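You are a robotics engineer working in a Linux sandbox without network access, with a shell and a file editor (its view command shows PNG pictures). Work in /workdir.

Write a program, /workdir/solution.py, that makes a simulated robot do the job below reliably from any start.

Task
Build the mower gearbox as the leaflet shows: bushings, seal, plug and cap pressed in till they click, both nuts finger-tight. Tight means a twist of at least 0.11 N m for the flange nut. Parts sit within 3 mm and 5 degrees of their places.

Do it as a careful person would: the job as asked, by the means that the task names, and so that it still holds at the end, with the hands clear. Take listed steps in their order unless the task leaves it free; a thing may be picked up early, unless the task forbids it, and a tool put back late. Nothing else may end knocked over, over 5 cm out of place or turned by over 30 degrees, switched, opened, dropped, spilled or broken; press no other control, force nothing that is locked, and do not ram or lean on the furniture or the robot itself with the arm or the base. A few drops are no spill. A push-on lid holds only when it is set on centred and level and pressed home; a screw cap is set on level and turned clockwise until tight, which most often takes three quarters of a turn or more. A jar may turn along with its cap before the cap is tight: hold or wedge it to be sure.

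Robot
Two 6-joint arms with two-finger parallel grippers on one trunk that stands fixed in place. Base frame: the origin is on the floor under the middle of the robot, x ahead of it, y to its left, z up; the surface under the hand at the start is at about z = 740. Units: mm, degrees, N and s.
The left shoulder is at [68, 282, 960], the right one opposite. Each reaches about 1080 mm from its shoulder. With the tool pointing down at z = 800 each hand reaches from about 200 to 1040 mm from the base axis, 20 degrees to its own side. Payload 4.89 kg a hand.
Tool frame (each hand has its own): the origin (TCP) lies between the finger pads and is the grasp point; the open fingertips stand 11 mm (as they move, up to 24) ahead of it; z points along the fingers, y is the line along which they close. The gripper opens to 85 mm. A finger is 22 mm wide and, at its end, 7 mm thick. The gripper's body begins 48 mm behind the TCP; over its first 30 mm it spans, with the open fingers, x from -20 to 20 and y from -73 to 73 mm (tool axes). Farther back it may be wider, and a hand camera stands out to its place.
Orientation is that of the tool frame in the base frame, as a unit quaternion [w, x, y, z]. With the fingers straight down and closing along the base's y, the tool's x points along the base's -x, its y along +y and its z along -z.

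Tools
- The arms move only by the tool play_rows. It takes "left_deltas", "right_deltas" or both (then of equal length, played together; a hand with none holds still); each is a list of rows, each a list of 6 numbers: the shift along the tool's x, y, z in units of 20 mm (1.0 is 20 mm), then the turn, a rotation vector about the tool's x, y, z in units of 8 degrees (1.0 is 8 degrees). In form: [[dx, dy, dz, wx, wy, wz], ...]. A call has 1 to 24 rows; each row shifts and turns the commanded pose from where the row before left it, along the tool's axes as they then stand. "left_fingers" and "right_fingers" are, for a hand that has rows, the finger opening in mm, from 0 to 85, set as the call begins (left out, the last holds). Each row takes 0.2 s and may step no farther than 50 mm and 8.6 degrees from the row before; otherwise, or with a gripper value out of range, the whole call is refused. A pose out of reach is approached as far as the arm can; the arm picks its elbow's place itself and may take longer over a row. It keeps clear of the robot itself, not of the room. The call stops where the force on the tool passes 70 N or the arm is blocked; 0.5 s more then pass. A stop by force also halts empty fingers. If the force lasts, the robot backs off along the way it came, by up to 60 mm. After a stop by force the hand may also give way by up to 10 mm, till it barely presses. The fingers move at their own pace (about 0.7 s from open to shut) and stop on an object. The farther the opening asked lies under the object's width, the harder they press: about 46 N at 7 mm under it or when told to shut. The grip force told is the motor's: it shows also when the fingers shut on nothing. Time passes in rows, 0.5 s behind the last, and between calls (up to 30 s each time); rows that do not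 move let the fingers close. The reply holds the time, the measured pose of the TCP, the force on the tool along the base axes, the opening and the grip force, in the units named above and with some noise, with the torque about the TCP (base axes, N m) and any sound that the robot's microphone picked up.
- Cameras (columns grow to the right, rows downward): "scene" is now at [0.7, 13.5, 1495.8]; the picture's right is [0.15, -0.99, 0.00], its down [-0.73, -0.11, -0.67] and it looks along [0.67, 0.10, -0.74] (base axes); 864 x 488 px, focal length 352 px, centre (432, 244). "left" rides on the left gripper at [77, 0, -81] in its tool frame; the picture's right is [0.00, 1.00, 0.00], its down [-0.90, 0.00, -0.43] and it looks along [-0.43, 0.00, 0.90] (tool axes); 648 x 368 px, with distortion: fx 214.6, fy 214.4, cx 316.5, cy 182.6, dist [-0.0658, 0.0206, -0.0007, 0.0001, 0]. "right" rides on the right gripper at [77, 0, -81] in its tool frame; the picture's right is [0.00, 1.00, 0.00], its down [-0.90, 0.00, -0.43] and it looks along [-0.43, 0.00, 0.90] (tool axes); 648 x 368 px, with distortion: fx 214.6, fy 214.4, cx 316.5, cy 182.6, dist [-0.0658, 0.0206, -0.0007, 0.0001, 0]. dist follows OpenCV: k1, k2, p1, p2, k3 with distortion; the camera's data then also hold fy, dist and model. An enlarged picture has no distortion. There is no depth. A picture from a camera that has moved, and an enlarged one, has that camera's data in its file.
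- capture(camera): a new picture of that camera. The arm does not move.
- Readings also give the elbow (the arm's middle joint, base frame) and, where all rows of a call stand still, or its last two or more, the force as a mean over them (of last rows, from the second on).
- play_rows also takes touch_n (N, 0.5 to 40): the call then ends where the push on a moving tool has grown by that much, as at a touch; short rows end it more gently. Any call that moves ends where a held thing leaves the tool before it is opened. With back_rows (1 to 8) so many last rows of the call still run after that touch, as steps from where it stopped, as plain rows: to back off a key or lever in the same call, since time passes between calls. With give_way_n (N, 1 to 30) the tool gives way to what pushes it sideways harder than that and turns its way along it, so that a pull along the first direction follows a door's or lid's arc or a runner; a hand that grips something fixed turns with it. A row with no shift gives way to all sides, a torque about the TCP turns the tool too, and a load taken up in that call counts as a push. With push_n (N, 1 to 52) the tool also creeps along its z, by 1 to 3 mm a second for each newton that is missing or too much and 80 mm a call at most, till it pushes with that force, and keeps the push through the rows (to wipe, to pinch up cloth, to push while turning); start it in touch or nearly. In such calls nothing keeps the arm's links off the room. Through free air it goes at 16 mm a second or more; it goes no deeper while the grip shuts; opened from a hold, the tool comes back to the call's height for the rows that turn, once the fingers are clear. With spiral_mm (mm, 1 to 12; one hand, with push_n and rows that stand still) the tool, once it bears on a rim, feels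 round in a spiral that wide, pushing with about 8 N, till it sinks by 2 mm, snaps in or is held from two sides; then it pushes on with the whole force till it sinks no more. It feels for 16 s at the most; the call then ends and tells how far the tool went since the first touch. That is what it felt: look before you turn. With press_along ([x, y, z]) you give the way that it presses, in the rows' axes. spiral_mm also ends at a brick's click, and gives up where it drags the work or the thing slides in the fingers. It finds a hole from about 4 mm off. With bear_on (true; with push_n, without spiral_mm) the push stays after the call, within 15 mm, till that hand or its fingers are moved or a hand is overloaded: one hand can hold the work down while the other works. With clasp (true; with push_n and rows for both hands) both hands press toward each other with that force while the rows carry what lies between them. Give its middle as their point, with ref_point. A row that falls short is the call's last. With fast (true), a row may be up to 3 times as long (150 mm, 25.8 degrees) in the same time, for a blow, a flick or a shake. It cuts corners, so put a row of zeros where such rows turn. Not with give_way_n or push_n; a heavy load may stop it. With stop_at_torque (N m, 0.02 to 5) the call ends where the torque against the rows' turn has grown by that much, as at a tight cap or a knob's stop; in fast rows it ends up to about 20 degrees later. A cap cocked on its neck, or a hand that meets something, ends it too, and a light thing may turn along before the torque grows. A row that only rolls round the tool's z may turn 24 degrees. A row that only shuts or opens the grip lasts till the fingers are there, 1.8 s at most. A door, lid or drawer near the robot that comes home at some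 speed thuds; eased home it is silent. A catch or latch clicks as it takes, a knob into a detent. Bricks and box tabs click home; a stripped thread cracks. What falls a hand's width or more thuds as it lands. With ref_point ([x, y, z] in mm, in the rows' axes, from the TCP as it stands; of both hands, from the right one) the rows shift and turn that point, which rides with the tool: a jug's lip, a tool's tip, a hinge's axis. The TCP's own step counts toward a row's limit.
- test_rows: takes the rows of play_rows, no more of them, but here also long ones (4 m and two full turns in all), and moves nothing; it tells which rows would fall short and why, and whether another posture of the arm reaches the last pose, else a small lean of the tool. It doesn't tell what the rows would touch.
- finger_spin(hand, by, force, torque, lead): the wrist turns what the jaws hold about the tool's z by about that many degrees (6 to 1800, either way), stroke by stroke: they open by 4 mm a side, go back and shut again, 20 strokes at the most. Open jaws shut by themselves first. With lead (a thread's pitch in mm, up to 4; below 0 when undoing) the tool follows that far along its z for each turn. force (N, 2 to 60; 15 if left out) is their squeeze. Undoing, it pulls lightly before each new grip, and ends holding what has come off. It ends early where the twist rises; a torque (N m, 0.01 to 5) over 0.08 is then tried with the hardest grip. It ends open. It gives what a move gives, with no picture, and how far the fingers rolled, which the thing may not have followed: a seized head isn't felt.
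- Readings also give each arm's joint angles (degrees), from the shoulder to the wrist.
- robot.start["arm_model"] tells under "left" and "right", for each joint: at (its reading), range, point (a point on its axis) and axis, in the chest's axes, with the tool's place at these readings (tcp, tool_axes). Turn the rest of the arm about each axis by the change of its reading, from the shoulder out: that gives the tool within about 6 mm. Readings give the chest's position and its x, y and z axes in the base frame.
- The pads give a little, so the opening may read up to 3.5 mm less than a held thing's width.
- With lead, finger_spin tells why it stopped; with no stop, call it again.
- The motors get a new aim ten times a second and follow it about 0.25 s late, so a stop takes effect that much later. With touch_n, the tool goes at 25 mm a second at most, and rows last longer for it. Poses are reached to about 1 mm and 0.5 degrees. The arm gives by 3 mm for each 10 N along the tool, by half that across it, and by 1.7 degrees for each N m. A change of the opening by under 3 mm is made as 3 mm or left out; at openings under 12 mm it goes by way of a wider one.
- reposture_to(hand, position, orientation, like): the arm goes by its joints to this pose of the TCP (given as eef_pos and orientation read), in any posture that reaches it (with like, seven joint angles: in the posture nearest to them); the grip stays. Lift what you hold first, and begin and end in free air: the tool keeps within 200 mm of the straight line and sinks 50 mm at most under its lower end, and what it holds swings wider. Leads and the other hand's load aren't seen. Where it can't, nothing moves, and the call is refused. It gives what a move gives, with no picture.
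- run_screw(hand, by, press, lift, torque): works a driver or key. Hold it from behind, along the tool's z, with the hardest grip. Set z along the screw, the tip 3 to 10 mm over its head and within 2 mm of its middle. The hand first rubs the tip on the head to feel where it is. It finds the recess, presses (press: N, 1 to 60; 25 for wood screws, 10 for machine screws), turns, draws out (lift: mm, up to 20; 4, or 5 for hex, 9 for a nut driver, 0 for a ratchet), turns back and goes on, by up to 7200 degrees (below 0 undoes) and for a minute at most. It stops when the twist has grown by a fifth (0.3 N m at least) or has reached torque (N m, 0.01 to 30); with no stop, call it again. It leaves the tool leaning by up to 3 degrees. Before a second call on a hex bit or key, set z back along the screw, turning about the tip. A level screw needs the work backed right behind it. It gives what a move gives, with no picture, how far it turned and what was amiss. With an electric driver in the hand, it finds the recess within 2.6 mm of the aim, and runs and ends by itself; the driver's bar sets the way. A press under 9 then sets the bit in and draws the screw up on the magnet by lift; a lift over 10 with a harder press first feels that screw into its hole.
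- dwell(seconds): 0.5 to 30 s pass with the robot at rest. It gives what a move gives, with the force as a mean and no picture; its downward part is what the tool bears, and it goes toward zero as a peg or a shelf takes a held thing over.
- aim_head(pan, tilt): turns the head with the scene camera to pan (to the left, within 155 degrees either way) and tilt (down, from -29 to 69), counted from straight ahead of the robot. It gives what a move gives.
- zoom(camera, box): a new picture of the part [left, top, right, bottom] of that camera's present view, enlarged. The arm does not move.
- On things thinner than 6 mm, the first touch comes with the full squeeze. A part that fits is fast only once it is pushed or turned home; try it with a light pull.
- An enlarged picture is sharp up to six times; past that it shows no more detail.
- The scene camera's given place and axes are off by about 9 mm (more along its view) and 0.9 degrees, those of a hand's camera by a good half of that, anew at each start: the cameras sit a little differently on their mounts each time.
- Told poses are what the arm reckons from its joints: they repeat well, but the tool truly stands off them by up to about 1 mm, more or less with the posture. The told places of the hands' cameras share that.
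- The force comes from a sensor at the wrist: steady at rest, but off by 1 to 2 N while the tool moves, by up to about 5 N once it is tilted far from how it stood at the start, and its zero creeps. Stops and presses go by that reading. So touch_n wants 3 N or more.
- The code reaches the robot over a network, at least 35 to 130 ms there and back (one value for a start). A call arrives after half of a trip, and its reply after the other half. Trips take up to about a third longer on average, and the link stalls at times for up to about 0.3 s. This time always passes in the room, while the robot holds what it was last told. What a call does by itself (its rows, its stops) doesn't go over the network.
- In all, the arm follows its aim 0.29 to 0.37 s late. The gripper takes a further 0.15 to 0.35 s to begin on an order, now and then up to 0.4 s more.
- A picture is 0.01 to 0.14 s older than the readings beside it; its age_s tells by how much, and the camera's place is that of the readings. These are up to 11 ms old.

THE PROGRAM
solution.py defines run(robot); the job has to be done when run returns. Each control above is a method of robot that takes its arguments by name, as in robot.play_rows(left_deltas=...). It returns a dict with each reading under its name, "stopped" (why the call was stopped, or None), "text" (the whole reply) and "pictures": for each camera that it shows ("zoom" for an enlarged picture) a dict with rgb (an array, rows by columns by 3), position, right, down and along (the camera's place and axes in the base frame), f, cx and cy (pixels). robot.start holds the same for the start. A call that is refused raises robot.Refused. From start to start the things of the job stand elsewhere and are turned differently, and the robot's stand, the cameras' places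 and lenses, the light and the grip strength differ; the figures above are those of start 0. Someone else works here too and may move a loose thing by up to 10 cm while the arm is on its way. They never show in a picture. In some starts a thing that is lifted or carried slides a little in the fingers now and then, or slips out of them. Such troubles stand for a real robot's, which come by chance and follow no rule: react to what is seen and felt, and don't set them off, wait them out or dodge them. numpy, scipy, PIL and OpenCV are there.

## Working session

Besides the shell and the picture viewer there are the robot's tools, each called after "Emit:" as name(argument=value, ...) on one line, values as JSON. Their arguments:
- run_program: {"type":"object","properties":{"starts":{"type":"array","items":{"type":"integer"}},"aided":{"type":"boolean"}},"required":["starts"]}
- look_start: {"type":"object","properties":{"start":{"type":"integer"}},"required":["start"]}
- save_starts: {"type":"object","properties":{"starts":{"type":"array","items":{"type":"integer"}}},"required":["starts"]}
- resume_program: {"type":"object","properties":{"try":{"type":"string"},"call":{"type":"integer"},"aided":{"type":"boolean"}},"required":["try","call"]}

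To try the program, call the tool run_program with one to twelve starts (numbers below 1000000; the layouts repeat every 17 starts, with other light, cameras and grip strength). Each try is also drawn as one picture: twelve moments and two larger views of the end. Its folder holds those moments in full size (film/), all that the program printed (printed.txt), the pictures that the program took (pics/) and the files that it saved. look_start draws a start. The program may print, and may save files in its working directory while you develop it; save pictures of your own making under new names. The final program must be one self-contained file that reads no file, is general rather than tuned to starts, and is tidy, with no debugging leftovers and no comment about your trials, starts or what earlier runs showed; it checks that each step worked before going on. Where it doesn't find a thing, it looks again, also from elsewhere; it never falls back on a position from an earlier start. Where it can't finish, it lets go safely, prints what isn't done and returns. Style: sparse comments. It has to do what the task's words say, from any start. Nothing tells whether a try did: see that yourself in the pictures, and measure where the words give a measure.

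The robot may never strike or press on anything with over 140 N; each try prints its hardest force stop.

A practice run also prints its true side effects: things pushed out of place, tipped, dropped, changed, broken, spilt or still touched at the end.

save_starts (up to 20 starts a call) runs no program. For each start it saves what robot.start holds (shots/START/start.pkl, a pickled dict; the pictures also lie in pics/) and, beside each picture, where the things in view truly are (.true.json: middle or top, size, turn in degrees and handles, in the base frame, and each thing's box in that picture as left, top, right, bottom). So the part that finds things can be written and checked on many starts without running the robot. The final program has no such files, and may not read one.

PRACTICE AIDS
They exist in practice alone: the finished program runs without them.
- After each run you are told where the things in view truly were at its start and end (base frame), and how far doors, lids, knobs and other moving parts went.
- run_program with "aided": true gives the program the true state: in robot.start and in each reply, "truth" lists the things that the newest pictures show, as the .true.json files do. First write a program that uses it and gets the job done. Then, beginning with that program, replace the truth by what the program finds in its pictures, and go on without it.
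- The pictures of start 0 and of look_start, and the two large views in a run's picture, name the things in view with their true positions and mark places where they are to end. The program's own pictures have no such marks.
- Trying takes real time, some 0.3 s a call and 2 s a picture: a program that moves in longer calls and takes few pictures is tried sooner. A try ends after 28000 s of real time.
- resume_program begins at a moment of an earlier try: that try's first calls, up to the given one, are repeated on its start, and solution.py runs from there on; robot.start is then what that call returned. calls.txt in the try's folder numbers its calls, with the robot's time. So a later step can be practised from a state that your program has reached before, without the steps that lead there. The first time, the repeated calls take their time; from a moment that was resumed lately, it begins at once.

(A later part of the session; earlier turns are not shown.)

View /tmp/a.png

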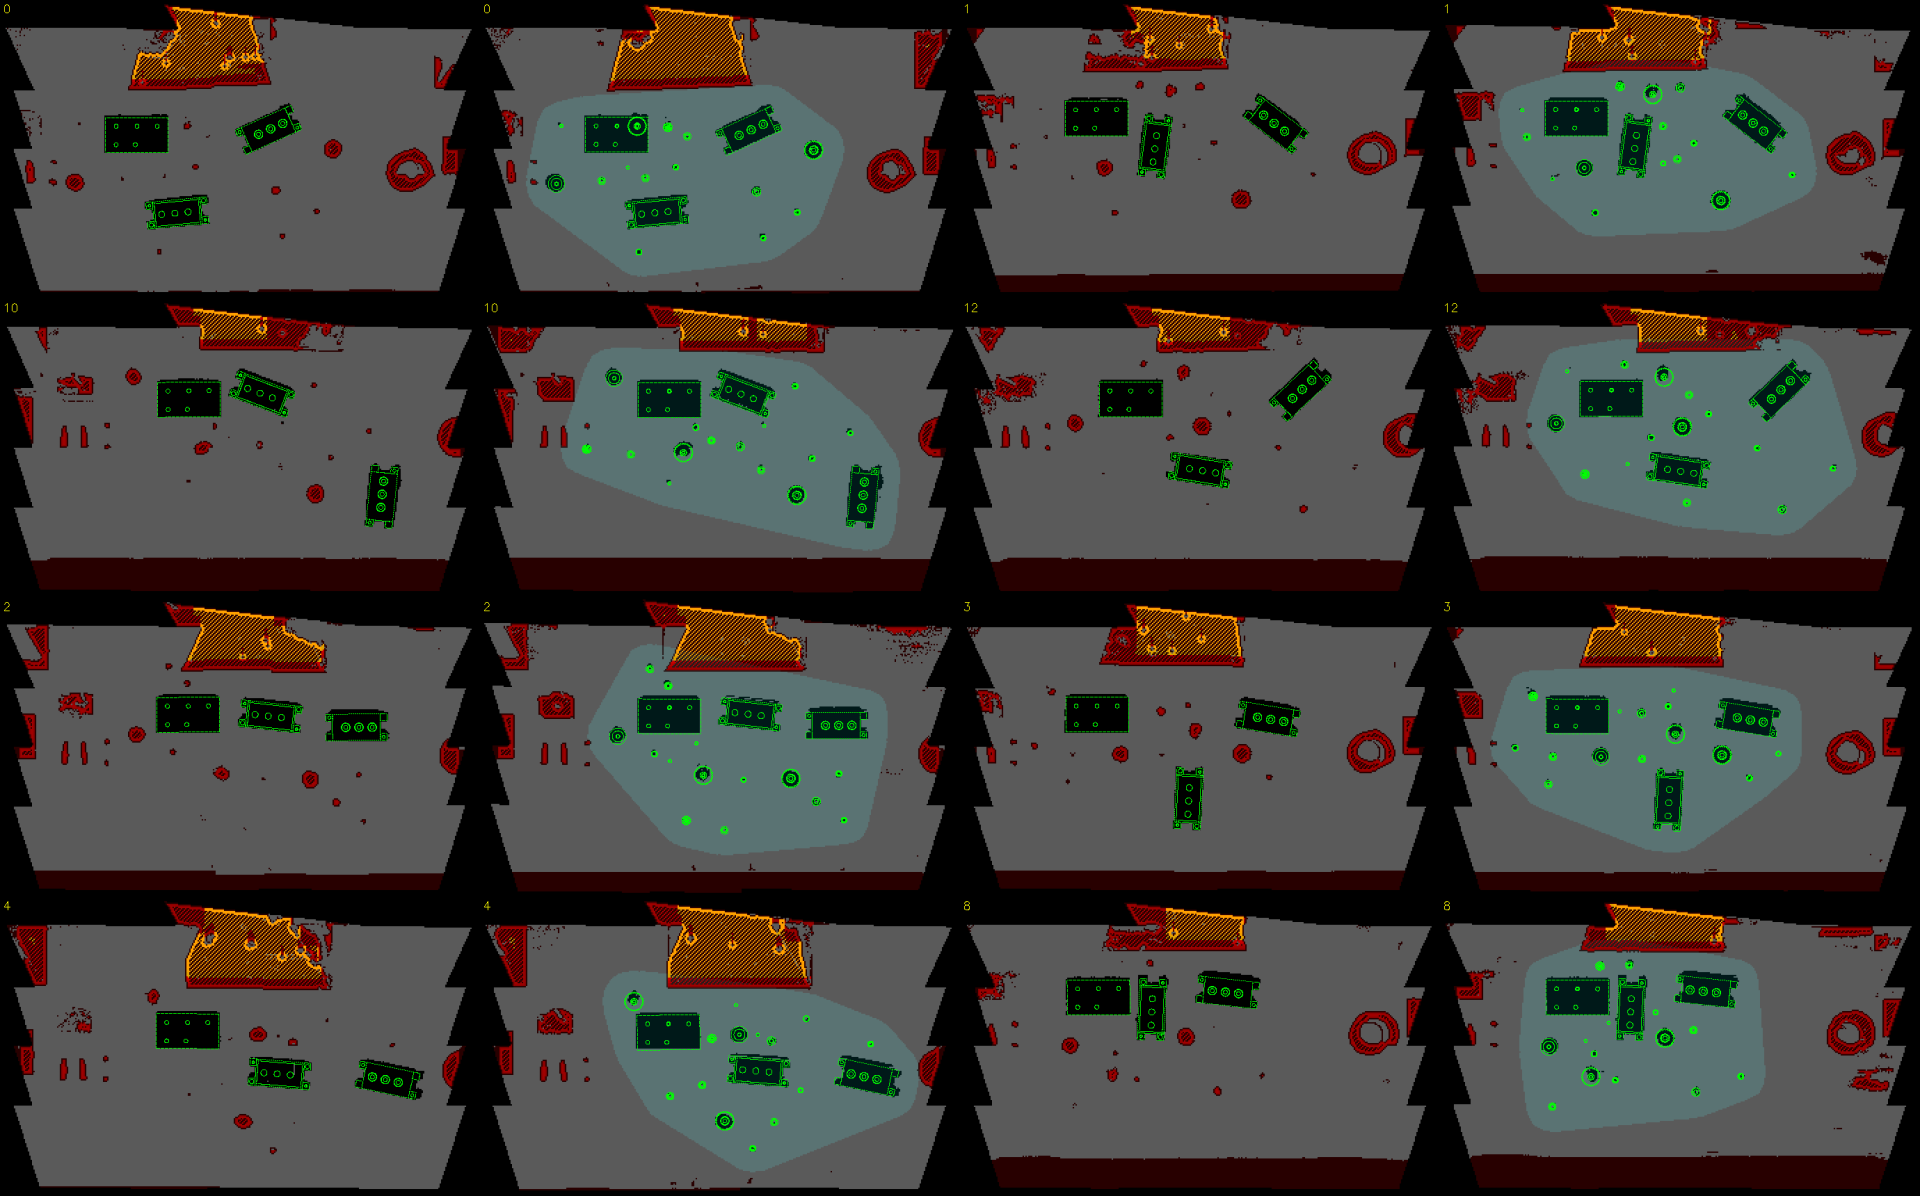

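```bash
cd /workdir/dev; wc -l src/*; cat src/10_geometry.py src/20_shapes.py
```

```text
   76 src/10_geometry.py
  225 src/20_shapes.py
  305 src/30_vision.py
  191 src/40_hand.py
  141 src/50_bench.py
  413 src/60_worker.py
  285 src/70_job.py
 1636 total
"""Builds the mower gearbox in the order of its leaflet.

Every part has an edge model that is found and fitted in the pictures of the hand cameras.
Poses are 4 x 4 matrices in mm; a part's origin is the middle of its foot, its z points up.
"""
from collections import namedtuple
from contextlib import suppress
from itertools import product

import cv2
import numpy as np
from numpy.linalg import inv, norm
from scipy.optimize import least_squares
from scipy.spatial.transform import Rotation


class Trouble(Exception):
    """A step did not work out."""


# ---------------------------------------------------------------- poses

def move(x=0.0, y=0.0, z=0.0):
    T = np.eye(4)
    T[:3, 3] = x, y, z
    return T


def turn(x=0.0, y=0.0, z=0.0):
    T = np.eye(4)
    T[:3, :3] = Rotation.from_rotvec([x, y, z], degrees=True).as_matrix()
    return T


def above(T, height):
    return move(z=height) @ T


def screw(v):
    return move(*v[:3]) @ turn(*v[3:])


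def gap(A, B):
    """Shift and turn that lead from A to B, in the axes of A."""
    D = inv(A) @ B
    return np.r_[D[:3, 3], Rotation.from_matrix(D[:3, :3]).as_rotvec(degrees=True)]


def apply(T, points):
    return np.asarray(points, float) @ T[:3, :3].T + T[:3, 3]


def wrap(angle, period=360.0):
    return (angle + period / 2) % period - period / 2


def heading(T):
    q = Rotation.from_matrix(T[:3, :3]).as_quat()
    return wrap(2 * np.degrees(np.arctan2(q[2], q[3])))


def bearing(v):
    return np.degrees(np.arctan2(v[1], v[0]))


def lean(T):
    return np.degrees(np.arccos(np.clip(T[2, 2], -1, 1)))


DOWN = turn(y=180)


def tool(point, yaw, pitch=0.0):
    """Fingers down; at yaw 0 the camera is on the robot's side and a negative pitch points away from it."""
    return move(*point) @ turn(z=yaw) @ DOWN @ turn(y=pitch)


# ---------------------------------------------------------------- shapes

def ring(r, z, x=0.0, y=0.0):
    a = np.linspace(0, 2 * np.pi, int(np.clip(5 * r, 20, 72)), endpoint=False)
    return np.c_[x + r * np.cos(a), y + r * np.sin(a), 0 * a + z, -np.sin(a), np.cos(a), 0 * a]


def line(a, b, pitch=2.0):
    a, d = np.array(a, float), np.subtract(b, a)
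    n = max(1, round(norm(d) / pitch))
    return np.c_[a + np.outer(np.arange(n) + 0.5, d / n), np.tile(d / norm(d), (n, 1))]


def outline(plan, z, pitch=1.3):
    return np.vstack([line([*a, z], [*b, z], pitch) for a, b in zip(plan, np.roll(plan, -1, 0))])


def hexagon(flats):
    a = np.radians(np.arange(0, 360, 60))
    return np.c_[np.cos(a), np.sin(a)] * flats / np.sqrt(3)


def teeth(count, z):
    """Gear outline of module 2 with a tooth on the x axis."""
    flank = [(count - 2.6, 1.18 + count / 38), (count, 1.42), (count + 1.65, 0.6)]
    tooth = np.array([(r, -w) for r, w in flank] + flank[::-1])
    return outline(np.vstack([tooth @ turn(z=-k * 360 / count)[:2, :2] for k in range(count)]), z, 2.5)


def rod(r, z0, z1, bore=0.0, x=0.0, y=0.0):
    return x, y, r, z0, z1, bore


def box(x0, x1, y0, y1, z0, z1):
    return min(x0, x1), min(y0, y1), z0, max(x0, x1), max(y0, y1), z1


def corners(b):
    return np.stack(np.meshgrid(*np.reshape(b, (2, 3)).T), -1).reshape(-1, 3)


class Shape:
    """Level edges, upright ribs, rods that show their sides, and fill and boxes that only hide and hinder."""

    def __init__(self, name, edges, rods=(), fill=(), boxes=(), period=0.0, ribs=()):
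        self.name, self.period, self.ribs = name, period, ribs
        self.edges = np.vstack([np.zeros((0, 6)), *edges])
        self.rods = np.reshape(rods, (-1, 6)).astype(float)
        self.tubes = np.reshape([*rods, *fill], (-1, 6)).astype(float)
        self.boxes = np.reshape(boxes, (-1, 6)).astype(float)
        skin = [ring(r, z, x, y) for x, y, r, z0, z1, _ in self.tubes for z in np.linspace(z0, z1, 2 + int(z1 - z0) // 8)]
        for x0, y0, z0, x1, y1, z1 in self.boxes:
            plan = [(x0, y0), (x1, y0), (x1, y1), (x0, y1)]
            skin += [outline(plan, z, 3.0) for z in np.linspace(z0, z1, 2 + int(z1 - z0) // 8)]
        self.skin = np.vstack([self.edges, *skin])[:, :3]
        self.height = self.skin[:, 2].max()
        self.radius = norm(self.skin[:, :2], axis=1).max()

    def sides(self, eye):
        ribs = list(self.ribs)
        for x, y, r, z0, z1, _ in self.rods:
            d = eye[:2] - (x, y)
            if norm(d) > 1.5 * r and z1 - z0 > 3:
                angles = np.arctan2(d[1], d[0]) + np.array([1, -1]) * np.arccos(r / norm(d))
                ribs += [(x + r * np.cos(a), y + r * np.sin(a), z0 + 0.5, z1 - 0.5, 1.2) for a in angles]
        return [line((x, y, z0), (x, y, z1), pitch * norm(eye - (x, y, z1)) / norm(eye[:2] - (x, y)))
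                for x, y, z0, z1, pitch in ribs]

    def solids(self):
        """The corner points of each convex piece."""
        tubes = [np.vstack([ring(r, z0, x, y), ring(r, z1, x, y)])[:, :3] for x, y, r, z0, z1, _ in self.tubes]
        return tubes + [corners(b) for b in self.boxes]

    def hides(self, points, eye, margin):
        """Whether the solids, grown by the margin, lie between the points and the eye."""
        p, d = points[:, None], (eye - points)[:, None] + 1e-9
        near, far = (self.boxes[:, :3] - margin - p) / d, (self.boxes[:, 3:] + margin - p) / d
        depth = np.minimum(np.maximum(near, far).min(2), 1) - np.maximum(np.minimum(near, far).max(2), 0)
        off, flat = p[..., :2] - self.tubes[:, :2], (d[..., :2] ** 2).sum(2)
        middle = -(off * d[..., :2]).sum(2) / flat

        def half(r):
            return np.sqrt(np.maximum(middle ** 2 - ((off ** 2).sum(2) - np.maximum(r, 0) ** 2) / flat, 0))

        outer, inner = half(self.tubes[:, 2] + margin), half(self.tubes[:, 5] - margin * (self.tubes[:, 5] > 0))
        low, high = ((self.tubes[:, k] + s * margin - p[..., 2]) / d[..., 2] for k, s in ((3, -1), (4, 1)))
        a = np.maximum(np.maximum(np.minimum(low, high), middle - outer), 0)
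        b = np.minimum(np.minimum(np.maximum(low, high), middle + outer), 1)
        through = b - a - np.maximum(np.minimum(b, middle + inner) - np.maximum(a, middle - inner), 0)
        return (np.hstack([depth, through]) * norm(d, axis=2) > 0.2).any(1)


BORES = (-45.0, -7.0, 31.0)
STUDS = ((-78.0, 28.0), (78.0, -28.0))
DOWEL_HOLES = ((78.0, 28.0), (-78.0, -28.0))


def ear(x, y, z):
    s = np.sign(x)
    return [line((s * 87.5, y - 5, z), (s * 87.5, y + 5, z), 1.3),
            *(line((x - 5, y + k, z), (x + 5, y + k, z), 1.3) for k in (-10, 10))]


def case_shape():
    edges, boxes = [ring(8.9, 12, x) for x in BORES], []
    for s in (1, -1):
        edges += [line((-60, s * 38, 24), (60, s * 38, 24), 3), line((s * 69, -14, 24), (s * 69, 14, 24)),
                  line((-58, s * 32.85, 24), (58, s * 32.85, 24), 3), line((s * 63.85, -28, 24), (s * 63.85, 28, 24))]
        boxes += [box(-69, 69, s * 32.85, s * 38, 0, 24), box(s * 63.85, s * 69, -38, 38, 0, 24)]
    for x, y in STUDS + DOWEL_HOLES:
        edges += [*ear(x, y, 24), ring(3, 71, x, y) if x * y < 0 else ring(6.05, 24, x, y)]
        boxes.append(box(x - 9.5, x + 9.5, y - 10, y + 10, 0, 24))
    return Shape("case", edges, [rod(3.75, 26, 54, 0, *p) for p in STUDS],
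                 [rod(4, 54, 70, 0, *p) for p in STUDS], boxes, 360)


def cover_shape():
    edges = [ring(r, z, x) for x in BORES for r, z in ((11.5, 45), (5.8, 45))]
    boxes = [box(-69, 69, -38, 38, 0, 33)]
    for s in (1, -1):
        edges += [line((-60, s * 38, 33), (60, s * 38, 33), 3), line((s * 69, -14, 33), (s * 69, 14, 33))]
    for x, y in STUDS + DOWEL_HOLES:
        top = 33 if x * y < 0 else 22
        edges += ear(x, y, top) + [ring(4.45, 33, x, y)] * (top == 33)
        boxes.append(box(x - 9.5, x + 9.5, y - 10, y + 10, 0, top))
    return Shape("cover", edges, [rod(12.4, 33, 44.1, 5.3, x) for x in BORES], (), boxes, 360)


CASE, COVER = case_shape(), cover_shape()
RACK_HOLES = ((25, 0), (25, 60), (25, -58), (-28, 60), (-28, 5))
RACK = Shape("rack", [outline([(50, 90), (-50, 90), (-50, -90), (50, -90)], 18, 4), *(ring(5.9, 18, *p) for p in RACK_HOLES)],
             boxes=[box(-50, 50, -90, 90, 0, 18)], period=360)
BUSHING = Shape("bushing", [ring(10.8, 11.5), ring(11, 7.7), ring(6.25, 11.7), ring(5.25, 10.6)],
                [rod(11, 7.7, 11.3, 5.25), rod(7.6, 1, 7.7, 5.25)])
INPUT = Shape("input shaft",
              [teeth(12, 23.2), ring(7.5, 46.2), ring(5, 65.5), outline(hexagon(7.95), 80.3), ring(3, 90.4), ring(2.1, 91.3)],
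              [rod(7.5, 23.2, 46.2), rod(5, 46.8, 65.5), rod(3, 81.5, 90.4), rod(5, 1.2, 12.5)],
              [rod(12, 13, 23.2), rod(4.1, 65.5, 80.3)], period=60, ribs=[(*p, 67, 78.5, 0.4) for p in hexagon(8)])
IDLER = Shape("idler shaft", [ring(3.8, 55), ring(4.95, 53.75), ring(4.95, 1.25)], [rod(4.95, 1.25, 53.75)])
CLUSTER = Shape("cluster gear", [teeth(26, 10), teeth(12, 32), ring(5.9, 32)],
                fill=[rod(26, 0, 10, 5.3), rod(12.5, 10, 32, 5.9)], period=180)
OUTPUT = Shape("output gear", [teeth(26, 34.9), ring(9.4, 46), ring(8.6, 46.8), ring(4.96, 86.2), ring(3.6, 87.7)],
               [rod(9.4, 34.9, 46), rod(4.96, 46.8, 86.2), rod(5, 1.2, 12.5)],
               [rod(26, 25, 34.9), rod(9.4, 12.5, 25)], period=360 / 26)
DOWEL = Shape("dowel pin", [ring(3.7, 21.2), ring(5, 19.8), ring(5, 1.3)], [rod(5, 1.3, 19.8)])
NUT = Shape("flange nut", [outline(hexagon(13.7), 11.9), ring(4.5, 12), ring(8.8, 1.6), ring(8.8, 0.3)],
            fill=[rod(6.9, 1.8, 12, 4.4), rod(8.75, 0, 1.8, 4.4)], period=60)
PLUG = Shape("vent plug", [ring(6.5, 17.8), ring(8, 16.3), ring(8, 8)], [rod(8, 8, 16.3), rod(5.1, 1, 8)])
SEAL = Shape("oil seal", [ring(11.4, 8), ring(12.1, 7.1), ring(12.1, 0.6), ring(6.3, 8), ring(5.3, 7)],
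             [rod(12.1, 0.6, 7.1, 5.3)])
PULLEY = Shape("pulley", [ring(23.9, 15), ring(23.9, 1), outline(hexagon(10.6), 15), outline(hexagon(8.5), 13.8)],
               fill=[rod(23.9, 13.5, 15, 6), rod(23.9, 0, 1.5, 4.3), rod(16, 1.5, 13.5, 4.9)], period=60)
CAP = Shape("push cap", [ring(7, 12.3), ring(9, 10.3), ring(9, 0.3)], [rod(9, 0.3, 10.3)])

# Count; a ring on a top face (radius, height); that face's tint (red, yellow, lightness).
KIT = {
    BUSHING: (3, 8.6, 11.7, (0.38, 0.62, -0.3)),
    INPUT: (1, 8.8, 23.2, (0.03, 0.03, -0.2)),
    IDLER: (1, 2, 55, (0.04, 0.0, -0.85)),
    CLUSTER: (1, 19, 10, (0.2, 0.75, -0.1)),
    OUTPUT: (1, 17, 34.9, (0.02, 0.0, -0.45)),
    DOWEL: (2, 2, 21.2, (0.08, 0.07, 0.05)),
    NUT: (2, 5.6, 12, (0.22, 0.68, -0.1)),
    PLUG: (1, 4, 17.8, (0.02, 0.05, 0.35)),
    SEAL: (1, 8.8, 8, (0.74, 0.22, -0.5)),
    PULLEY: (1, 16, 15, (0.02, 0.0, -0.7)),
    CAP: (1, 4.5, 12.3, (-0.38, -0.45, -0.4)),
}


def fingertip(opening):
    """How far the fingertips stand ahead of the TCP."""
    return np.interp(opening, [0, 12, 20, 30, 40, 55, 70, 85], [23.4, 24, 24, 23.4, 22.6, 20.2, 16.2, 11])


def gripper_boxes(opening):
    y, tip = opening / 2, fingertip(opening)
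    boxes = [box(-21, 21, -75, 75, -100, -48), box(-56, 40, -40, 40, -240, -80), box(40, 101, -17, 17, -125, -80)]
    for s in (1, -1):
        boxes += [box(-11, 11, s * y, s * (y + 7.5), tip - 38, tip),
                  box(-11, 11, s * y, s * (y + 14), tip - 42, tip - 6),
                  box(-20, 20, s * min(y + 5, 24), s * (y + 33), -48, tip - 39),
                  box(-20, 20, s * min(y + 5, 14), s * min(y + 44, 75), -48, min(tip - 52, -34))]
    return np.array(boxes)


def clearance(T, opening, cloud):
    """The least distance between the gripper at this pose and a cloud of points, 30 mm at the most."""
    points = apply(inv(T), cloud)
    points = points[(np.abs(points[:, :2]) < 130).all(1) & (points[:, 2] < 54)][:, None]
    boxes = gripper_boxes(opening)
    out = np.maximum(boxes[:, :3] - points, points - boxes[:, 3:])
    return float((norm(np.maximum(out, 0), axis=2) + np.minimum(out.max(2), 0)).min(initial=30.0))


class Thing:
    def __init__(self, shape, T):
        self.shape, self.T = shape, T

    @property
    def place(self):
        return self.T[:3, 3]

    @property
    def middle(self):
        return apply(self.T, [0, 0, self.shape.height / 2])

    def skin(self):
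        return apply(self.T, self.shape.skin)

    def hides(self, points, eye, margin):
        back = inv(self.T)
        return self.shape.hides(apply(back, points), apply(back, eye), margin)

    def edges(self, eye, others=()):
        """Points and directions of the edges that the eye sees."""
        local = np.vstack([self.shape.edges, *self.shape.sides(apply(inv(self.T), eye))])
        points, along = apply(self.T, local[:, :3]), local[:, 3:] @ self.T[:3, :3].T
        seen = ~self.hides(points, eye, -0.15)
        for other in others:
            if other is not self and seen.any():
                seen[seen] = ~other.hides(points[seen], eye, 0.6)
        return points[seen], along[seen]
```

```bash
cd /workdir/dev; cat src/30_vision.py src/40_hand.py
```

```text
# ---------------------------------------------------------------- vision

BENCH = 740.0
CAMERA_SLACK = (4, 4, 8, 0.6, 0.6, 0.6)


def edge_field(image, faint):
    """Edge direction as a doubled angle; its length nears 1 on edges that are stronger than faint."""
    gx, gy = (cv2.Sobel(image, cv2.CV_32F, k, 1 - k, scale=1 / 8) for k in (1, 0))
    xx, yy, xy = (cv2.transform(a * b, np.ones((1, 3))) for a, b in ((gx, gx), (gy, gy), (gx, gy)))
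    return cv2.divide(cv2.merge([xx - yy, 2 * xy]), cv2.merge([xx + yy + faint ** 2] * 2))


def doubled(normals):
    return np.stack([normals[..., 0] ** 2 - normals[..., 1] ** 2, 2 * normals[..., 0] * normals[..., 1]], -1)


def sample(image, uv):
    grid = np.float32(uv).reshape(-1, uv.shape[-2], 2)
    out = cv2.remap(image, grid, None, cv2.INTER_LINEAR, borderMode=cv2.BORDER_REPLICATE)
    return out.reshape(*uv.shape[:-1], -1)


def told_pose(picture):
    T = move(*picture["position"])
    T[:3, :3] = Rotation.from_matrix(np.c_[picture["right"], picture["down"], picture["along"]]).as_matrix()
    return T


class Camera:
    """What has been learnt about a camera: its pose in its told pose, and the tints of grey and of the bench."""

    def __init__(self):
        self.reset()

    def reset(self):
        self.fix, self.grey, self.wood, self.bench = np.eye(4), np.zeros(2), np.zeros(2), BENCH


class View:
    """An enlarged picture; blockers are the things that rode in front of the camera."""

    def __init__(self, picture, camera, blockers=()):
        self.rgb, self.told, self.camera, self.blockers = picture["rgb"], told_pose(picture), camera, list(blockers)
        self.K = np.array([[picture["f"], 0, picture["cx"]], [0, picture["f"], picture["cy"]], [0, 0, 1]])
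        self.image = cv2.GaussianBlur(np.log(np.float32(self.rgb) + 12), (0, 0), 0.9)
        self.field = edge_field(self.image, 0.02)
        self.light = np.median(self.image[::8, ::8, 1])

    @property
    def T(self):
        return self.told @ self.camera.fix

    @property
    def eye(self):
        return self.T[:3, 3]

    def project(self, points):
        q = apply(inv(self.T), points) @ self.K.T
        return q[..., :2] / np.maximum(q[..., 2:], 1.0)

    def shows(self, uv):
        return ((uv > 3) & (uv < np.array(self.rgb.shape[1::-1]) - 4)).all(-1)

    def uncovered(self, things=()):
        """A mask of the picture without the blockers and these things."""
        mask = np.ones(self.rgb.shape[:2], "u1")
        for thing in [*self.blockers, *things]:
            for solid in thing.shape.solids():
                q = apply(inv(self.T) @ thing.T, solid) @ self.K.T
                if q[:, 2].min() > 5:
                    cv2.fillConvexPoly(mask, cv2.convexHull(np.int32(q[:, :2] / q[:, 2:])), 0)
        return cv2.erode(mask, np.ones((5, 5)))

    def trace(self, thing, others=()):
        """The visible edge points, their pixels and their normals in the picture."""
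        points, along = thing.edges(self.eye, [*self.blockers, *others])
        uv = self.project(points)
        t = self.project(points + 0.1 * along) - uv
        normals = np.c_[t[:, 1], -t[:, 0]] / (norm(t, axis=1)[:, None] + 1e-9)
        keep = self.shows(uv)
        return points[keep], uv[keep], normals[keep]

    def support(self, thing, others=()):
        """From 0 where the picture has nothing to do with the thing to 1 where it shows all its edges."""
        _, uv, normals = self.trace(thing, others)
        if len(uv) < 12:
            return 0.0
        return float((sample(self.field, uv) * doubled(normals)).sum(1).mean())

    def seek(self, uv, normals, span):
        """Distance along each normal to the likeliest edge, and that edge's strength."""
        t = np.arange(-span - 1, span + 1.01, 0.5)
        spots, beside = uv[:, None] + t[:, None] * normals[:, None], normals[:, None, ::-1] * (1, -1)
        profile = sum(sample(self.image, spots + k * beside) for k in (-1.5, 0, 1.5)) / 3
        slope, t = norm(profile[:, 2:] - profile[:, :-2], axis=2), t[2:-2]
        a, b, c = slope[:, :-2], slope[:, 1:-1], slope[:, 2:]
        merit = ((b >= a) & (b >= c)) * np.minimum(b, 0.06) * np.exp(-(t / span) ** 2)
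        k = np.arange(len(uv)), merit.argmax(1)
        shift = t[k[1]] + 0.25 * (a[k] - c[k]) / np.minimum(a[k] - 2 * b[k] + c[k], -1e-6)
        return shift, b[k] * (merit[k] > 0)

    def tint(self, points):
        """Redness, yellowness and lightness at these points, counted from the castings' grey."""
        r, g, b = np.moveaxis(sample(self.image, self.project(points)), -1, 0)
        return np.stack([r - g - self.camera.grey[0], g - b - self.camera.grey[1], g - self.light], -1)


def fit(thing, views, slack, spans=(1.0, 0.6, 0.4, 0.3), others=(), frame=np.eye(4), with_camera=False):
    """Moves the thing onto its edges and returns its support.

    slack: how far it may be off (mm and degrees) in the frame, which is given in its own axes;
    spans: the search distances in mm. With with_camera the camera's correction is fitted too.
    """
    start, fix = thing.T @ frame, views[0].camera.fix
    weight = 1 / np.r_[slack, CAMERA_SLACK if with_camera else []]
    for span in spans:
        rows, shifts, trust, scales = [], [], [], []
        for view in views:
            points, uv, normals = view.trace(thing, others)
            if len(uv) < 8:
                continue
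            T = view.T
            q = apply(inv(T), points)
            scale = view.K[0, 0] / q[:, 2]
            reach = max(span * np.median(scale), 2.0)
            shift, strength = view.seek(uv, normals, reach)
            pull = np.c_[normals, -(normals * q[:, :2]).sum(1) / q[:, 2]] * scale[:, None] @ T[:3, :3].T
            rows.append(np.hstack([
                sign * np.c_[pull @ F[:3, :3], np.radians(np.cross(points - F[:3, 3], pull)) @ F[:3, :3]]
                for sign, F in [(1, thing.T @ frame), (-1, T)][:1 + with_camera]]))
            shifts.append(shift)
            trust.append(np.minimum(strength / 0.04, 1) ** 2 * (strength > 0.008))
            scales.append(np.full(len(uv), max(reach / 4, 0.5)))
        if not rows:
            return 0.0
        A, b, trust, scales = np.vstack(rows), *map(np.concatenate, (shifts, trust, scales))
        drift = np.r_[gap(start, thing.T @ frame), gap(np.eye(4), fix) if with_camera else []]
        step = np.zeros(len(weight))
        for ease in (3, 1.5, 1, 1):
            w = 0.3 * trust / (1 + ((b - A @ step) / (ease * scales)) ** 2)
            step = np.linalg.solve(A.T * w @ A + np.diag(weight ** 2), A.T * w @ b - weight ** 2 * drift)
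        thing.T = thing.T @ frame @ screw(step[:6]) @ inv(frame)
        if with_camera:
            fix[:] = fix @ screw(step[6:])
    return float(np.mean([view.support(thing, others) for view in views]))


def fit_best(thing, view, groups, slack, spans, others=(), frame=np.eye(4)):
    """Fits the thing from the likeliest pose of each group and keeps the best fit; returns its support."""
    tries = [max((Thing(thing.shape, T) for T in poses), key=lambda t: view.support(t, others)) for poses in groups]
    supports = [fit(t, [view], slack, spans, others, frame) for t in tries]
    thing.T = tries[int(np.argmax(supports))].T
    return max(supports)


def phases(thing):
    """Groups of poses that turn a toothed or six-sided thing about its axis."""
    period = thing.shape.period % 360
    angles = np.arange(-period / 2, period / 2, 40 / thing.shape.radius) if period else [0]
    return [[thing.T @ turn(z=a) for a in part] for part in np.array_split(angles, 4 if period else 1)]


class TopView:
    """The edges of some views, laid on level planes of a patch of the bench; res is in mm a pixel."""

    def __init__(self, views, low, high, res, bench):
        self.low, self.res, self.bench = np.array(low, float), res, bench
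        self.size = tuple(int(n) for n in np.subtract(high, low) / res)
        self.sheets, self.levels = [self.flatten(view) for view in views], {}
        self.grid = tuple(cv2.getOptimalDFTSize(n + int(40 / res)) for n in self.size[::-1])

    def flatten(self, view):
        h, w = view.rgb.shape[:2]
        eye, T = view.eye, view.T
        rays = np.array([[0, 0, 1], [w, 0, 1], [0, h, 1], [w, h, 1]]) @ (T[:3, :3] @ inv(view.K)).T
        spread = eye[:2] + rays[:, :2] * (eye[2] - self.bench) / np.maximum(-rays[:, 2:], 0.3)
        low = np.maximum(spread.min(0), self.low - 80)
        size = np.maximum((np.minimum(spread.max(0), self.low + np.array(self.size) * self.res + 80) - low) / self.res, 8)
        size = int(size[0]), int(size[1])
        H = view.K @ inv(T)[:3] @ np.array([[self.res, 0, low[0]], [0, self.res, low[1]], [0, 0, self.bench], [0, 0, 1]])
        shrink = self.res * view.K[0, 0] / (eye[2] - self.bench)
        image = cv2.GaussianBlur(view.image, (0, 0), 0.5 * shrink) if shrink > 1.3 else view.image
        image = cv2.warpPerspective(image, H, size, flags=cv2.INTER_LINEAR | cv2.WARP_INVERSE_MAP,
                                    borderMode=cv2.BORDER_REPLICATE)
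        valid = cv2.warpPerspective(view.uncovered(), H, size, flags=cv2.INTER_NEAREST | cv2.WARP_INVERSE_MAP)
        valid = np.float32(cv2.erode(valid, np.ones((5, 5))))
        field = edge_field(image, 0.035)
        field -= cv2.blur(field, (13, 13)) * 0.7
        return np.dstack([field * valid[..., None], valid]), low, eye

    def level(self, z):
        """The spectrum of the edges at this height over the bench."""
        if z not in self.levels:
            total = 0
            for sheet, low, eye in self.sheets:
                k = (eye[2] - self.bench) / (eye[2] - self.bench - z)
                M = np.c_[k * np.eye(2), (eye[:2] + k * (self.low - eye[:2]) - low) / self.res]
                total = total + cv2.warpAffine(sheet, M, self.size, flags=cv2.INTER_LINEAR | cv2.WARP_INVERSE_MAP)
            field = np.zeros((*self.grid, 2), "f4")
            field[:self.size[1], :self.size[0]] = total[..., :2] / np.maximum(total[..., 2:], 1)
            self.levels[z] = cv2.dft(field)
        return self.levels[z]

    def heat(self, points, along):
        """How well these edges, given about a point of the bench, match at each place."""
        flat = norm(along[:, :2], axis=1) > 0.7
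        points, along = points[flat], along[flat, :2] / norm(along[flat, :2], axis=1)[:, None]
        total, left = np.zeros((*self.grid, 2), "f4"), np.ones(len(points), bool)
        while left.any():
            layer = left & (points[:, 2] > points[left, 2].max() - 3 * self.res)
            left &= ~layer
            if layer.sum() < 0.08 * len(points):
                continue
            xy, votes = points[layer, :2] / self.res, -doubled(along[layer])
            kernel, cell, part = np.zeros_like(total), np.int32(np.floor(xy)), xy % 1
            for i, j in np.ndindex(2, 2):
                share = np.abs(1 - i - part[:, 0]) * np.abs(1 - j - part[:, 1])
                np.add.at(kernel, (cell[:, 1] + j, cell[:, 0] + i), votes * share[:, None])
            level = self.level(round(points[layer, 2].mean() / self.res) * self.res)
            total += cv2.mulSpectrums(level, cv2.dft(kernel), 0, conjB=True)
        return cv2.idft(total, flags=cv2.DFT_SCALE)[:self.size[1], :self.size[0], 0] / max(len(points), 1)

    def find(self, shape, stances, count=1, eye=(0, 0, 2000)):
        """The best matches as (score, thing); a stance is a pose about a point of the bench."""
        self.levels.clear()
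        best, which = np.full(self.size[::-1], -1, "f4"), np.zeros(self.size[::-1], int)
        for k, stance in enumerate(stances):
            heat = self.heat(*Thing(shape, stance).edges(np.array(eye, float)))
            which[heat > best] = k
            best = np.maximum(best, heat)
        found = []
        for _ in range(count):
            j, i = np.unravel_index(best.argmax(), best.shape)
            spot = move(*(self.low + self.res * np.array([i, j])), self.bench)
            found.append((float(best[j, i]), Thing(shape, spot @ stances[which[j, i]])))
            cv2.circle(best, (int(i), int(j)), int(min(shape.radius + 4, 40) / self.res), -1, -1)
        return found


STANDING = (2, 2, 0.2, 0.005, 0.005, 3)


def spot(thing, view, reach, others=(), slack=STANDING, swing=180):
    """Finds a thing that stands up to reach mm and swing degrees off where it was thought to be."""
    shape, place = thing.shape, thing.place
    res, half = np.clip(shape.radius / 50, 0.3, 1.4), shape.radius + reach
    swing = min(swing, shape.period / 2, 15 if shape is CLUSTER else 180)
    step = np.degrees(2.2 * res / shape.radius)
    stances = [move(*-place) @ thing.T @ turn(z=a) for a in np.arange(-swing, swing + 0.01, step)]
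    top = TopView([view], place[:2] - half, place[:2] + half, res, place[2])
    thing.T = top.find(shape, stances, 1, view.eye - place)[0][1].T
    spans = res * np.array([2.5, 2, 1.2, 0.8, 0.6])
    fit(thing, [view], slack, spans[:3], others)
    return fit_best(thing, view, phases(thing), slack, spans, others)


def fit_ends(thing, view, slack=STANDING):
    """Decides which way round a bare casting or the rack stands."""
    return fit_best(thing, view, [[thing.T], [thing.T @ turn(z=180)]], slack, (2, 1.5, 1, 0.8))


def calibrate(thing, views):
    """Corrects the camera's place on its hand from views of the case or cover; returns the support."""
    fix, marks = views[0].camera.fix, [(x, y, 28) for x in (-60, 60) for y in (-30, 30)]
    seen, start = [], thing.T
    for view in views:
        own = Thing(thing.shape, start)
        spot(own, view, 25, slack=(3, 3, 5, 0.3, 0.3, 3), swing=5)
        seen.append(view.project(apply(own.T, marks)))

    def misfit(x):
        fix[:], thing.T = screw(x[:6]), start @ move(*x[6:9]) @ turn(z=x[9])
        pixels = [view.project(apply(thing.T, marks)) for view in views]
        return np.r_[np.ravel(np.subtract(pixels, seen)), x[:6] / CAMERA_SLACK]

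    misfit(least_squares(misfit, np.zeros(10), loss="soft_l1").x)
    fit_ends(thing, views[2], (1, 1, 1, 0.005, 0.005, 1))
    support = fit(thing, views, (3, 3, 3, 0.005, 0.005, 2), (1.5, 1.2, 1, 0.8, 0.6), with_camera=True)
    face = apply(thing.T, [(x, y, 12 if thing.shape is CASE else 33) for x in range(-50, 51, 10) for y in (-17, 17)])
    camera = views[0].camera
    camera.grey = camera.grey + np.median(np.vstack([view.tint(face) for view in views]), axis=0)[:2]
    camera.bench = thing.place[2]
    return support


def off_colour(thing, views):
    """How much the thing's top differs from the colour of its kind; under 1 is usual."""
    _, r, z, tint = KIT[thing.shape]
    seen = [np.median(view.tint(apply(thing.T, ring(r, z)[:, :3])), axis=0) for view in views]
    return np.mean(norm(np.subtract(seen, tint) / (0.2, 0.25, 0.7), axis=1))


def bare(views, points, things=()):
    """Which points of the bench show bare wood in at least one view, and which are seen past the things."""
    wood, seen = np.zeros(points.shape[:-1], bool), np.zeros(points.shape[:-1], bool)
    for view in views:
        uv = view.project(points)
        inside = view.shows(uv) & (sample(view.uncovered(things), uv)[..., 0] > 0)
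        tint, (a, b) = view.tint(points), view.camera.wood
        along, across = tint @ (a, b, 0) / (a * a + b * b), tint @ (b, -a, 0) / np.hypot(a, b)
        wood |= inside & (along > 0.55) & (along < 1.9) & (np.abs(across) < 0.065) & (np.abs(tint[..., 2]) < 0.85)
        seen |= inside
    return wood, seen

# ---------------------------------------------------------------- arms

STILL = [0.0] * 6
STIFFNESS = 2.5
SPAN = 880.0


class Rig:
    """The robot and its latest readings."""

    def __init__(self, robot):
        self.robot, self.reply, self.clicked = robot, robot.start, False
        self.hands = [Hand(self, "left", 1), Hand(self, "right", -1)]

    def call(self, control, **arguments):
        try:
            reply = getattr(self.robot, control)(**arguments)
        except self.robot.Refused as refusal:
            raise Trouble(f"{control} was refused: {refusal}")
        self.clicked |= any(row.startswith("heard") and ("snap" in row or "click" in row) for row in reply["text"].splitlines())
        if "left_eef_pos" in reply:
            self.reply = reply
            for hand in self.hands:
                if hand.load:
                    hand.load.T = hand.pose @ hand.hold
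        return reply

    def play(self, rows, fingers=None, **options):
        """Plays the rows of one or both hands; tells why they were stopped, if they were."""
        count = max(map(len, rows.values()))
        for first in range(0, count, 24):
            arguments = dict(options)
            for hand, own in rows.items():
                arguments[f"{hand.name}_deltas"] = (own + [STILL] * (count - len(own)))[first:first + 24]
                if fingers is not None:
                    arguments[f"{hand.name}_fingers"] = float(np.clip(fingers, 0, 85))
            stopped = self.call("play_rows", **arguments)["stopped"]
            if stopped:
                return stopped
        return None

    def go(self, paths, fingers=None):
        """Moves hands through free air; a path is a list of poses, each perhaps with its mm a row."""
        stopped = self.play({hand: hand.rows([*path, None]) for hand, path in paths.items()}, fingers)
        astray = [hand.name for hand in paths if hand.settle() > 12]
        if stopped or astray:
            raise Trouble(f"a move ended early: {stopped or astray}")


class Hand:
    def __init__(self, rig, name, side):
        self.rig, self.name, self.side = rig, name, side
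        start = rig.robot.start
        self.lens = start["pictures"][name]
        self.mount = inv(self.pose) @ told_pose(self.lens)
        self.shoulder = np.add(start["chest position"], start["arm_model"][name]["point"][0])
        self.aim, self.camera = self.pose, Camera()
        self.load, self.hold, self.grasp, self.width, self.misses = None, None, None, 0.0, 0

    def read(self, key):
        return self.rig.reply[f"{self.name}_{key}"]

    @property
    def pose(self):
        T = move(*self.read("eef_pos"))
        T[:3, :3] = Rotation.from_quat(np.roll(self.read("orientation"), -1)).as_matrix()
        return T

    @property
    def opening(self):
        return self.read("gripper_width")

    def plane(self, T):
        """The direction in which the arm stretches out to reach this pose, and its wrist's place."""
        wrist = apply(T, [0, 0, -242]) - self.shoulder
        return bearing(wrist) + self.side * np.degrees(np.arcsin(127 / max(norm(wrist[:2]), 128))), wrist

    def roll(self, T):
        return wrap(heading(T @ DOWN) - self.plane(T)[0])

    def stretch(self, T):
        """The distance that upper arm and forearm, 817 mm together, have to span."""
        angle, wrist = self.plane(T)
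        across = turn(z=angle)[:3, 1]
        link = np.cross(T[:3, 2], across)
        joint = wrist - 100 * link / norm(link)
        return norm(joint - across * (joint @ across)) if norm(link) > 0.5 else 1000.0

    def reaches(self, T, spare=0.0):
        return 250 < self.stretch(T) < 797 - spare and abs(self.roll(T)) < 163

    def spans(self, points, spare=0.0):
        """Whether the hand can work straight down at these points of the bench."""
        return norm(points[..., :2] - self.shoulder[:2], axis=-1) < SPAN - spare

    def between(self, start, goal, step=45.0):
        """Poses that lead to the goal; the wrist turns the way that avoids its stop."""
        yaws = [self.roll(T) + self.plane(T)[0] for T in (start, goal)]
        tilts = [gap(turn(z=yaw) @ DOWN, T)[3:] for yaw, T in zip(yaws, (start, goal))]
        shift, swing = goal[:3, 3] - start[:3, 3], np.hypot(yaws[1] - yaws[0], norm(tilts[1] - tilts[0]))
        count = int(max(1, np.ceil(norm(shift) / step), np.ceil(swing / min(7.6, step))))
        for t in np.arange(1, count + 1) / count:
            T = tool(start[:3, 3] + t * shift, yaws[0] + t * (yaws[1] - yaws[0]))
            T = T @ turn(*(tilts[0] + t * (tilts[1] - tilts[0])))
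            yield move(*turn(z=self.plane(T)[0])[:3, 0] * -np.clip(self.stretch(T) - 802, 0, 60)) @ T

    def rows(self, path):
        """Rows from the present aim along a path; None in it is a pause."""
        rows = []
        for leg in path:
            if leg is None:
                rows.append(STILL)
                continue
            for T in self.between(self.aim, *(leg if isinstance(leg, tuple) else [leg])):
                for left in range(int(norm(T[:3, 3] - self.aim[:3, 3]) / 49) + 1, 0, -1):
                    row = gap(self.aim, T) / left
                    rows.append((row / [20, 20, 20, 8, 8, 8]).tolist())
                    self.aim = self.aim @ screw(row)
        return rows

    def settle(self):
        """Brings the reckoned aim nearer to the measured pose and tells how far they were apart."""
        off = gap(self.aim, self.pose)
        self.aim = self.aim @ screw(off * np.repeat([1 if norm(off[:3]) > 1 else 0.35, 1 if norm(off[3:]) > 0.5 else 0.35], 3))
        return norm(off[:3]) + norm(off[3:])

    def go(self, *path, fingers=None):
        self.rig.go({self: path}, fingers)

    def blockers(self):
        fingers = Thing(Shape("fingers", [], boxes=gripper_boxes(self.opening + 1.2)[3:]), self.pose)
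        return [fingers, self.load] if self.load else [fingers]

    def lowest(self, T):
        """The height of the lowest point of the hand and its load at this pose."""
        points = [corners(b) for opening in (20, 85) for b in gripper_boxes(opening)]
        if self.load:
            points.append(apply(self.hold, self.load.shape.skin))
        return apply(T, np.vstack(points))[:, 2].min()

    def grip(self, opening):
        if self.rig.play({self: [STILL] * 2}, opening):
            self.rig.play({self: [STILL] * 2})
        self.settle()

    def lower(self, goal, force, beyond=6.0, step=3.0):
        """Goes down to beyond the goal unless pushed back that hard; returns the height left over the goal."""
        stopped = self.rig.play({self: self.rows([(above(goal, -beyond), step), None, None])}, touch_n=force)
        left = self.pose[2, 3] - goal[2, 3]
        if stopped:
            self.aim = above(goal, left)
        note("lower", left, gap(goal, self.pose))
        return left

    def press(self, force, count=12, **options):
        """Pushes straight down with this force."""
        if lean(self.aim @ DOWN) > 2:
            options["press_along"] = (-self.aim[2, :3]).tolist()
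        self.rig.play({self: [STILL] * count}, push_n=force, **options)
        self.aim = above(self.pose, 0 if "spiral_mm" in options else -self.read("ft_force")[2] / STIFFNESS)

    def lookouts(self, point, yaw, distance, pitch=0.0, slant=0.0):
        """Poses whose camera sees the point from that far, slant degrees off the fingers' direction.

        Each leans a little more toward the shoulder than the one before.
        """
        ray = turn(y=-slant)[:3, 2] * distance
        T = tool((0, 0, 0), yaw, pitch) @ move(*-(self.mount @ self.camera.fix)[:3, 3] - ray)
        axis = turn(z=bearing(point - self.shoulder))[:3, 1]
        return filter(self.reaches, (move(*point) @ turn(*-tilt * axis) @ T for tilt in range(0, 50, 4)))

    def zoom(self, box):
        picture = self.rig.call("zoom", camera=self.name, box=[float(b) for b in box])["pictures"]["zoom"]
        view = View(picture, self.camera, self.blockers())
        # The camera's told place and the tool's differ by a little; the tool's is the one that counts.
        view.told[:3, 3] = self.pose[:3, 3] - view.told[:3, :3] @ inv(self.mount)[:3, 3]
        return view

    def snap(self, points, margin=4.0):
        """An enlarged picture of these points and a margin (mm) round them."""
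        q = apply(inv(self.pose @ self.mount @ self.camera.fix), np.reshape(points, (-1, 3)))
        lens, xy = self.lens, q[:, :2] / np.maximum(q[:, 2:], 20)
        r2 = np.minimum((xy ** 2).sum(1, keepdims=True), 3)
        uv = lens["f"] * xy * (1 + lens["dist"][0] * r2 + lens["dist"][1] * r2 ** 2) + (lens["cx"], lens["cy"])
        size = np.array(lens["rgb"].shape[1::-1])
        need = np.ptp(uv, axis=0) + 2 * margin * lens["f"] / np.median(q[:, 2])
        half = size / 2 * np.clip((need / size).max(), 1 / 6, 1)
        middle = np.clip((uv.min(0) + uv.max(0)) / 2, half, size - half)
        return self.zoom([*middle - half, *middle + half])
```

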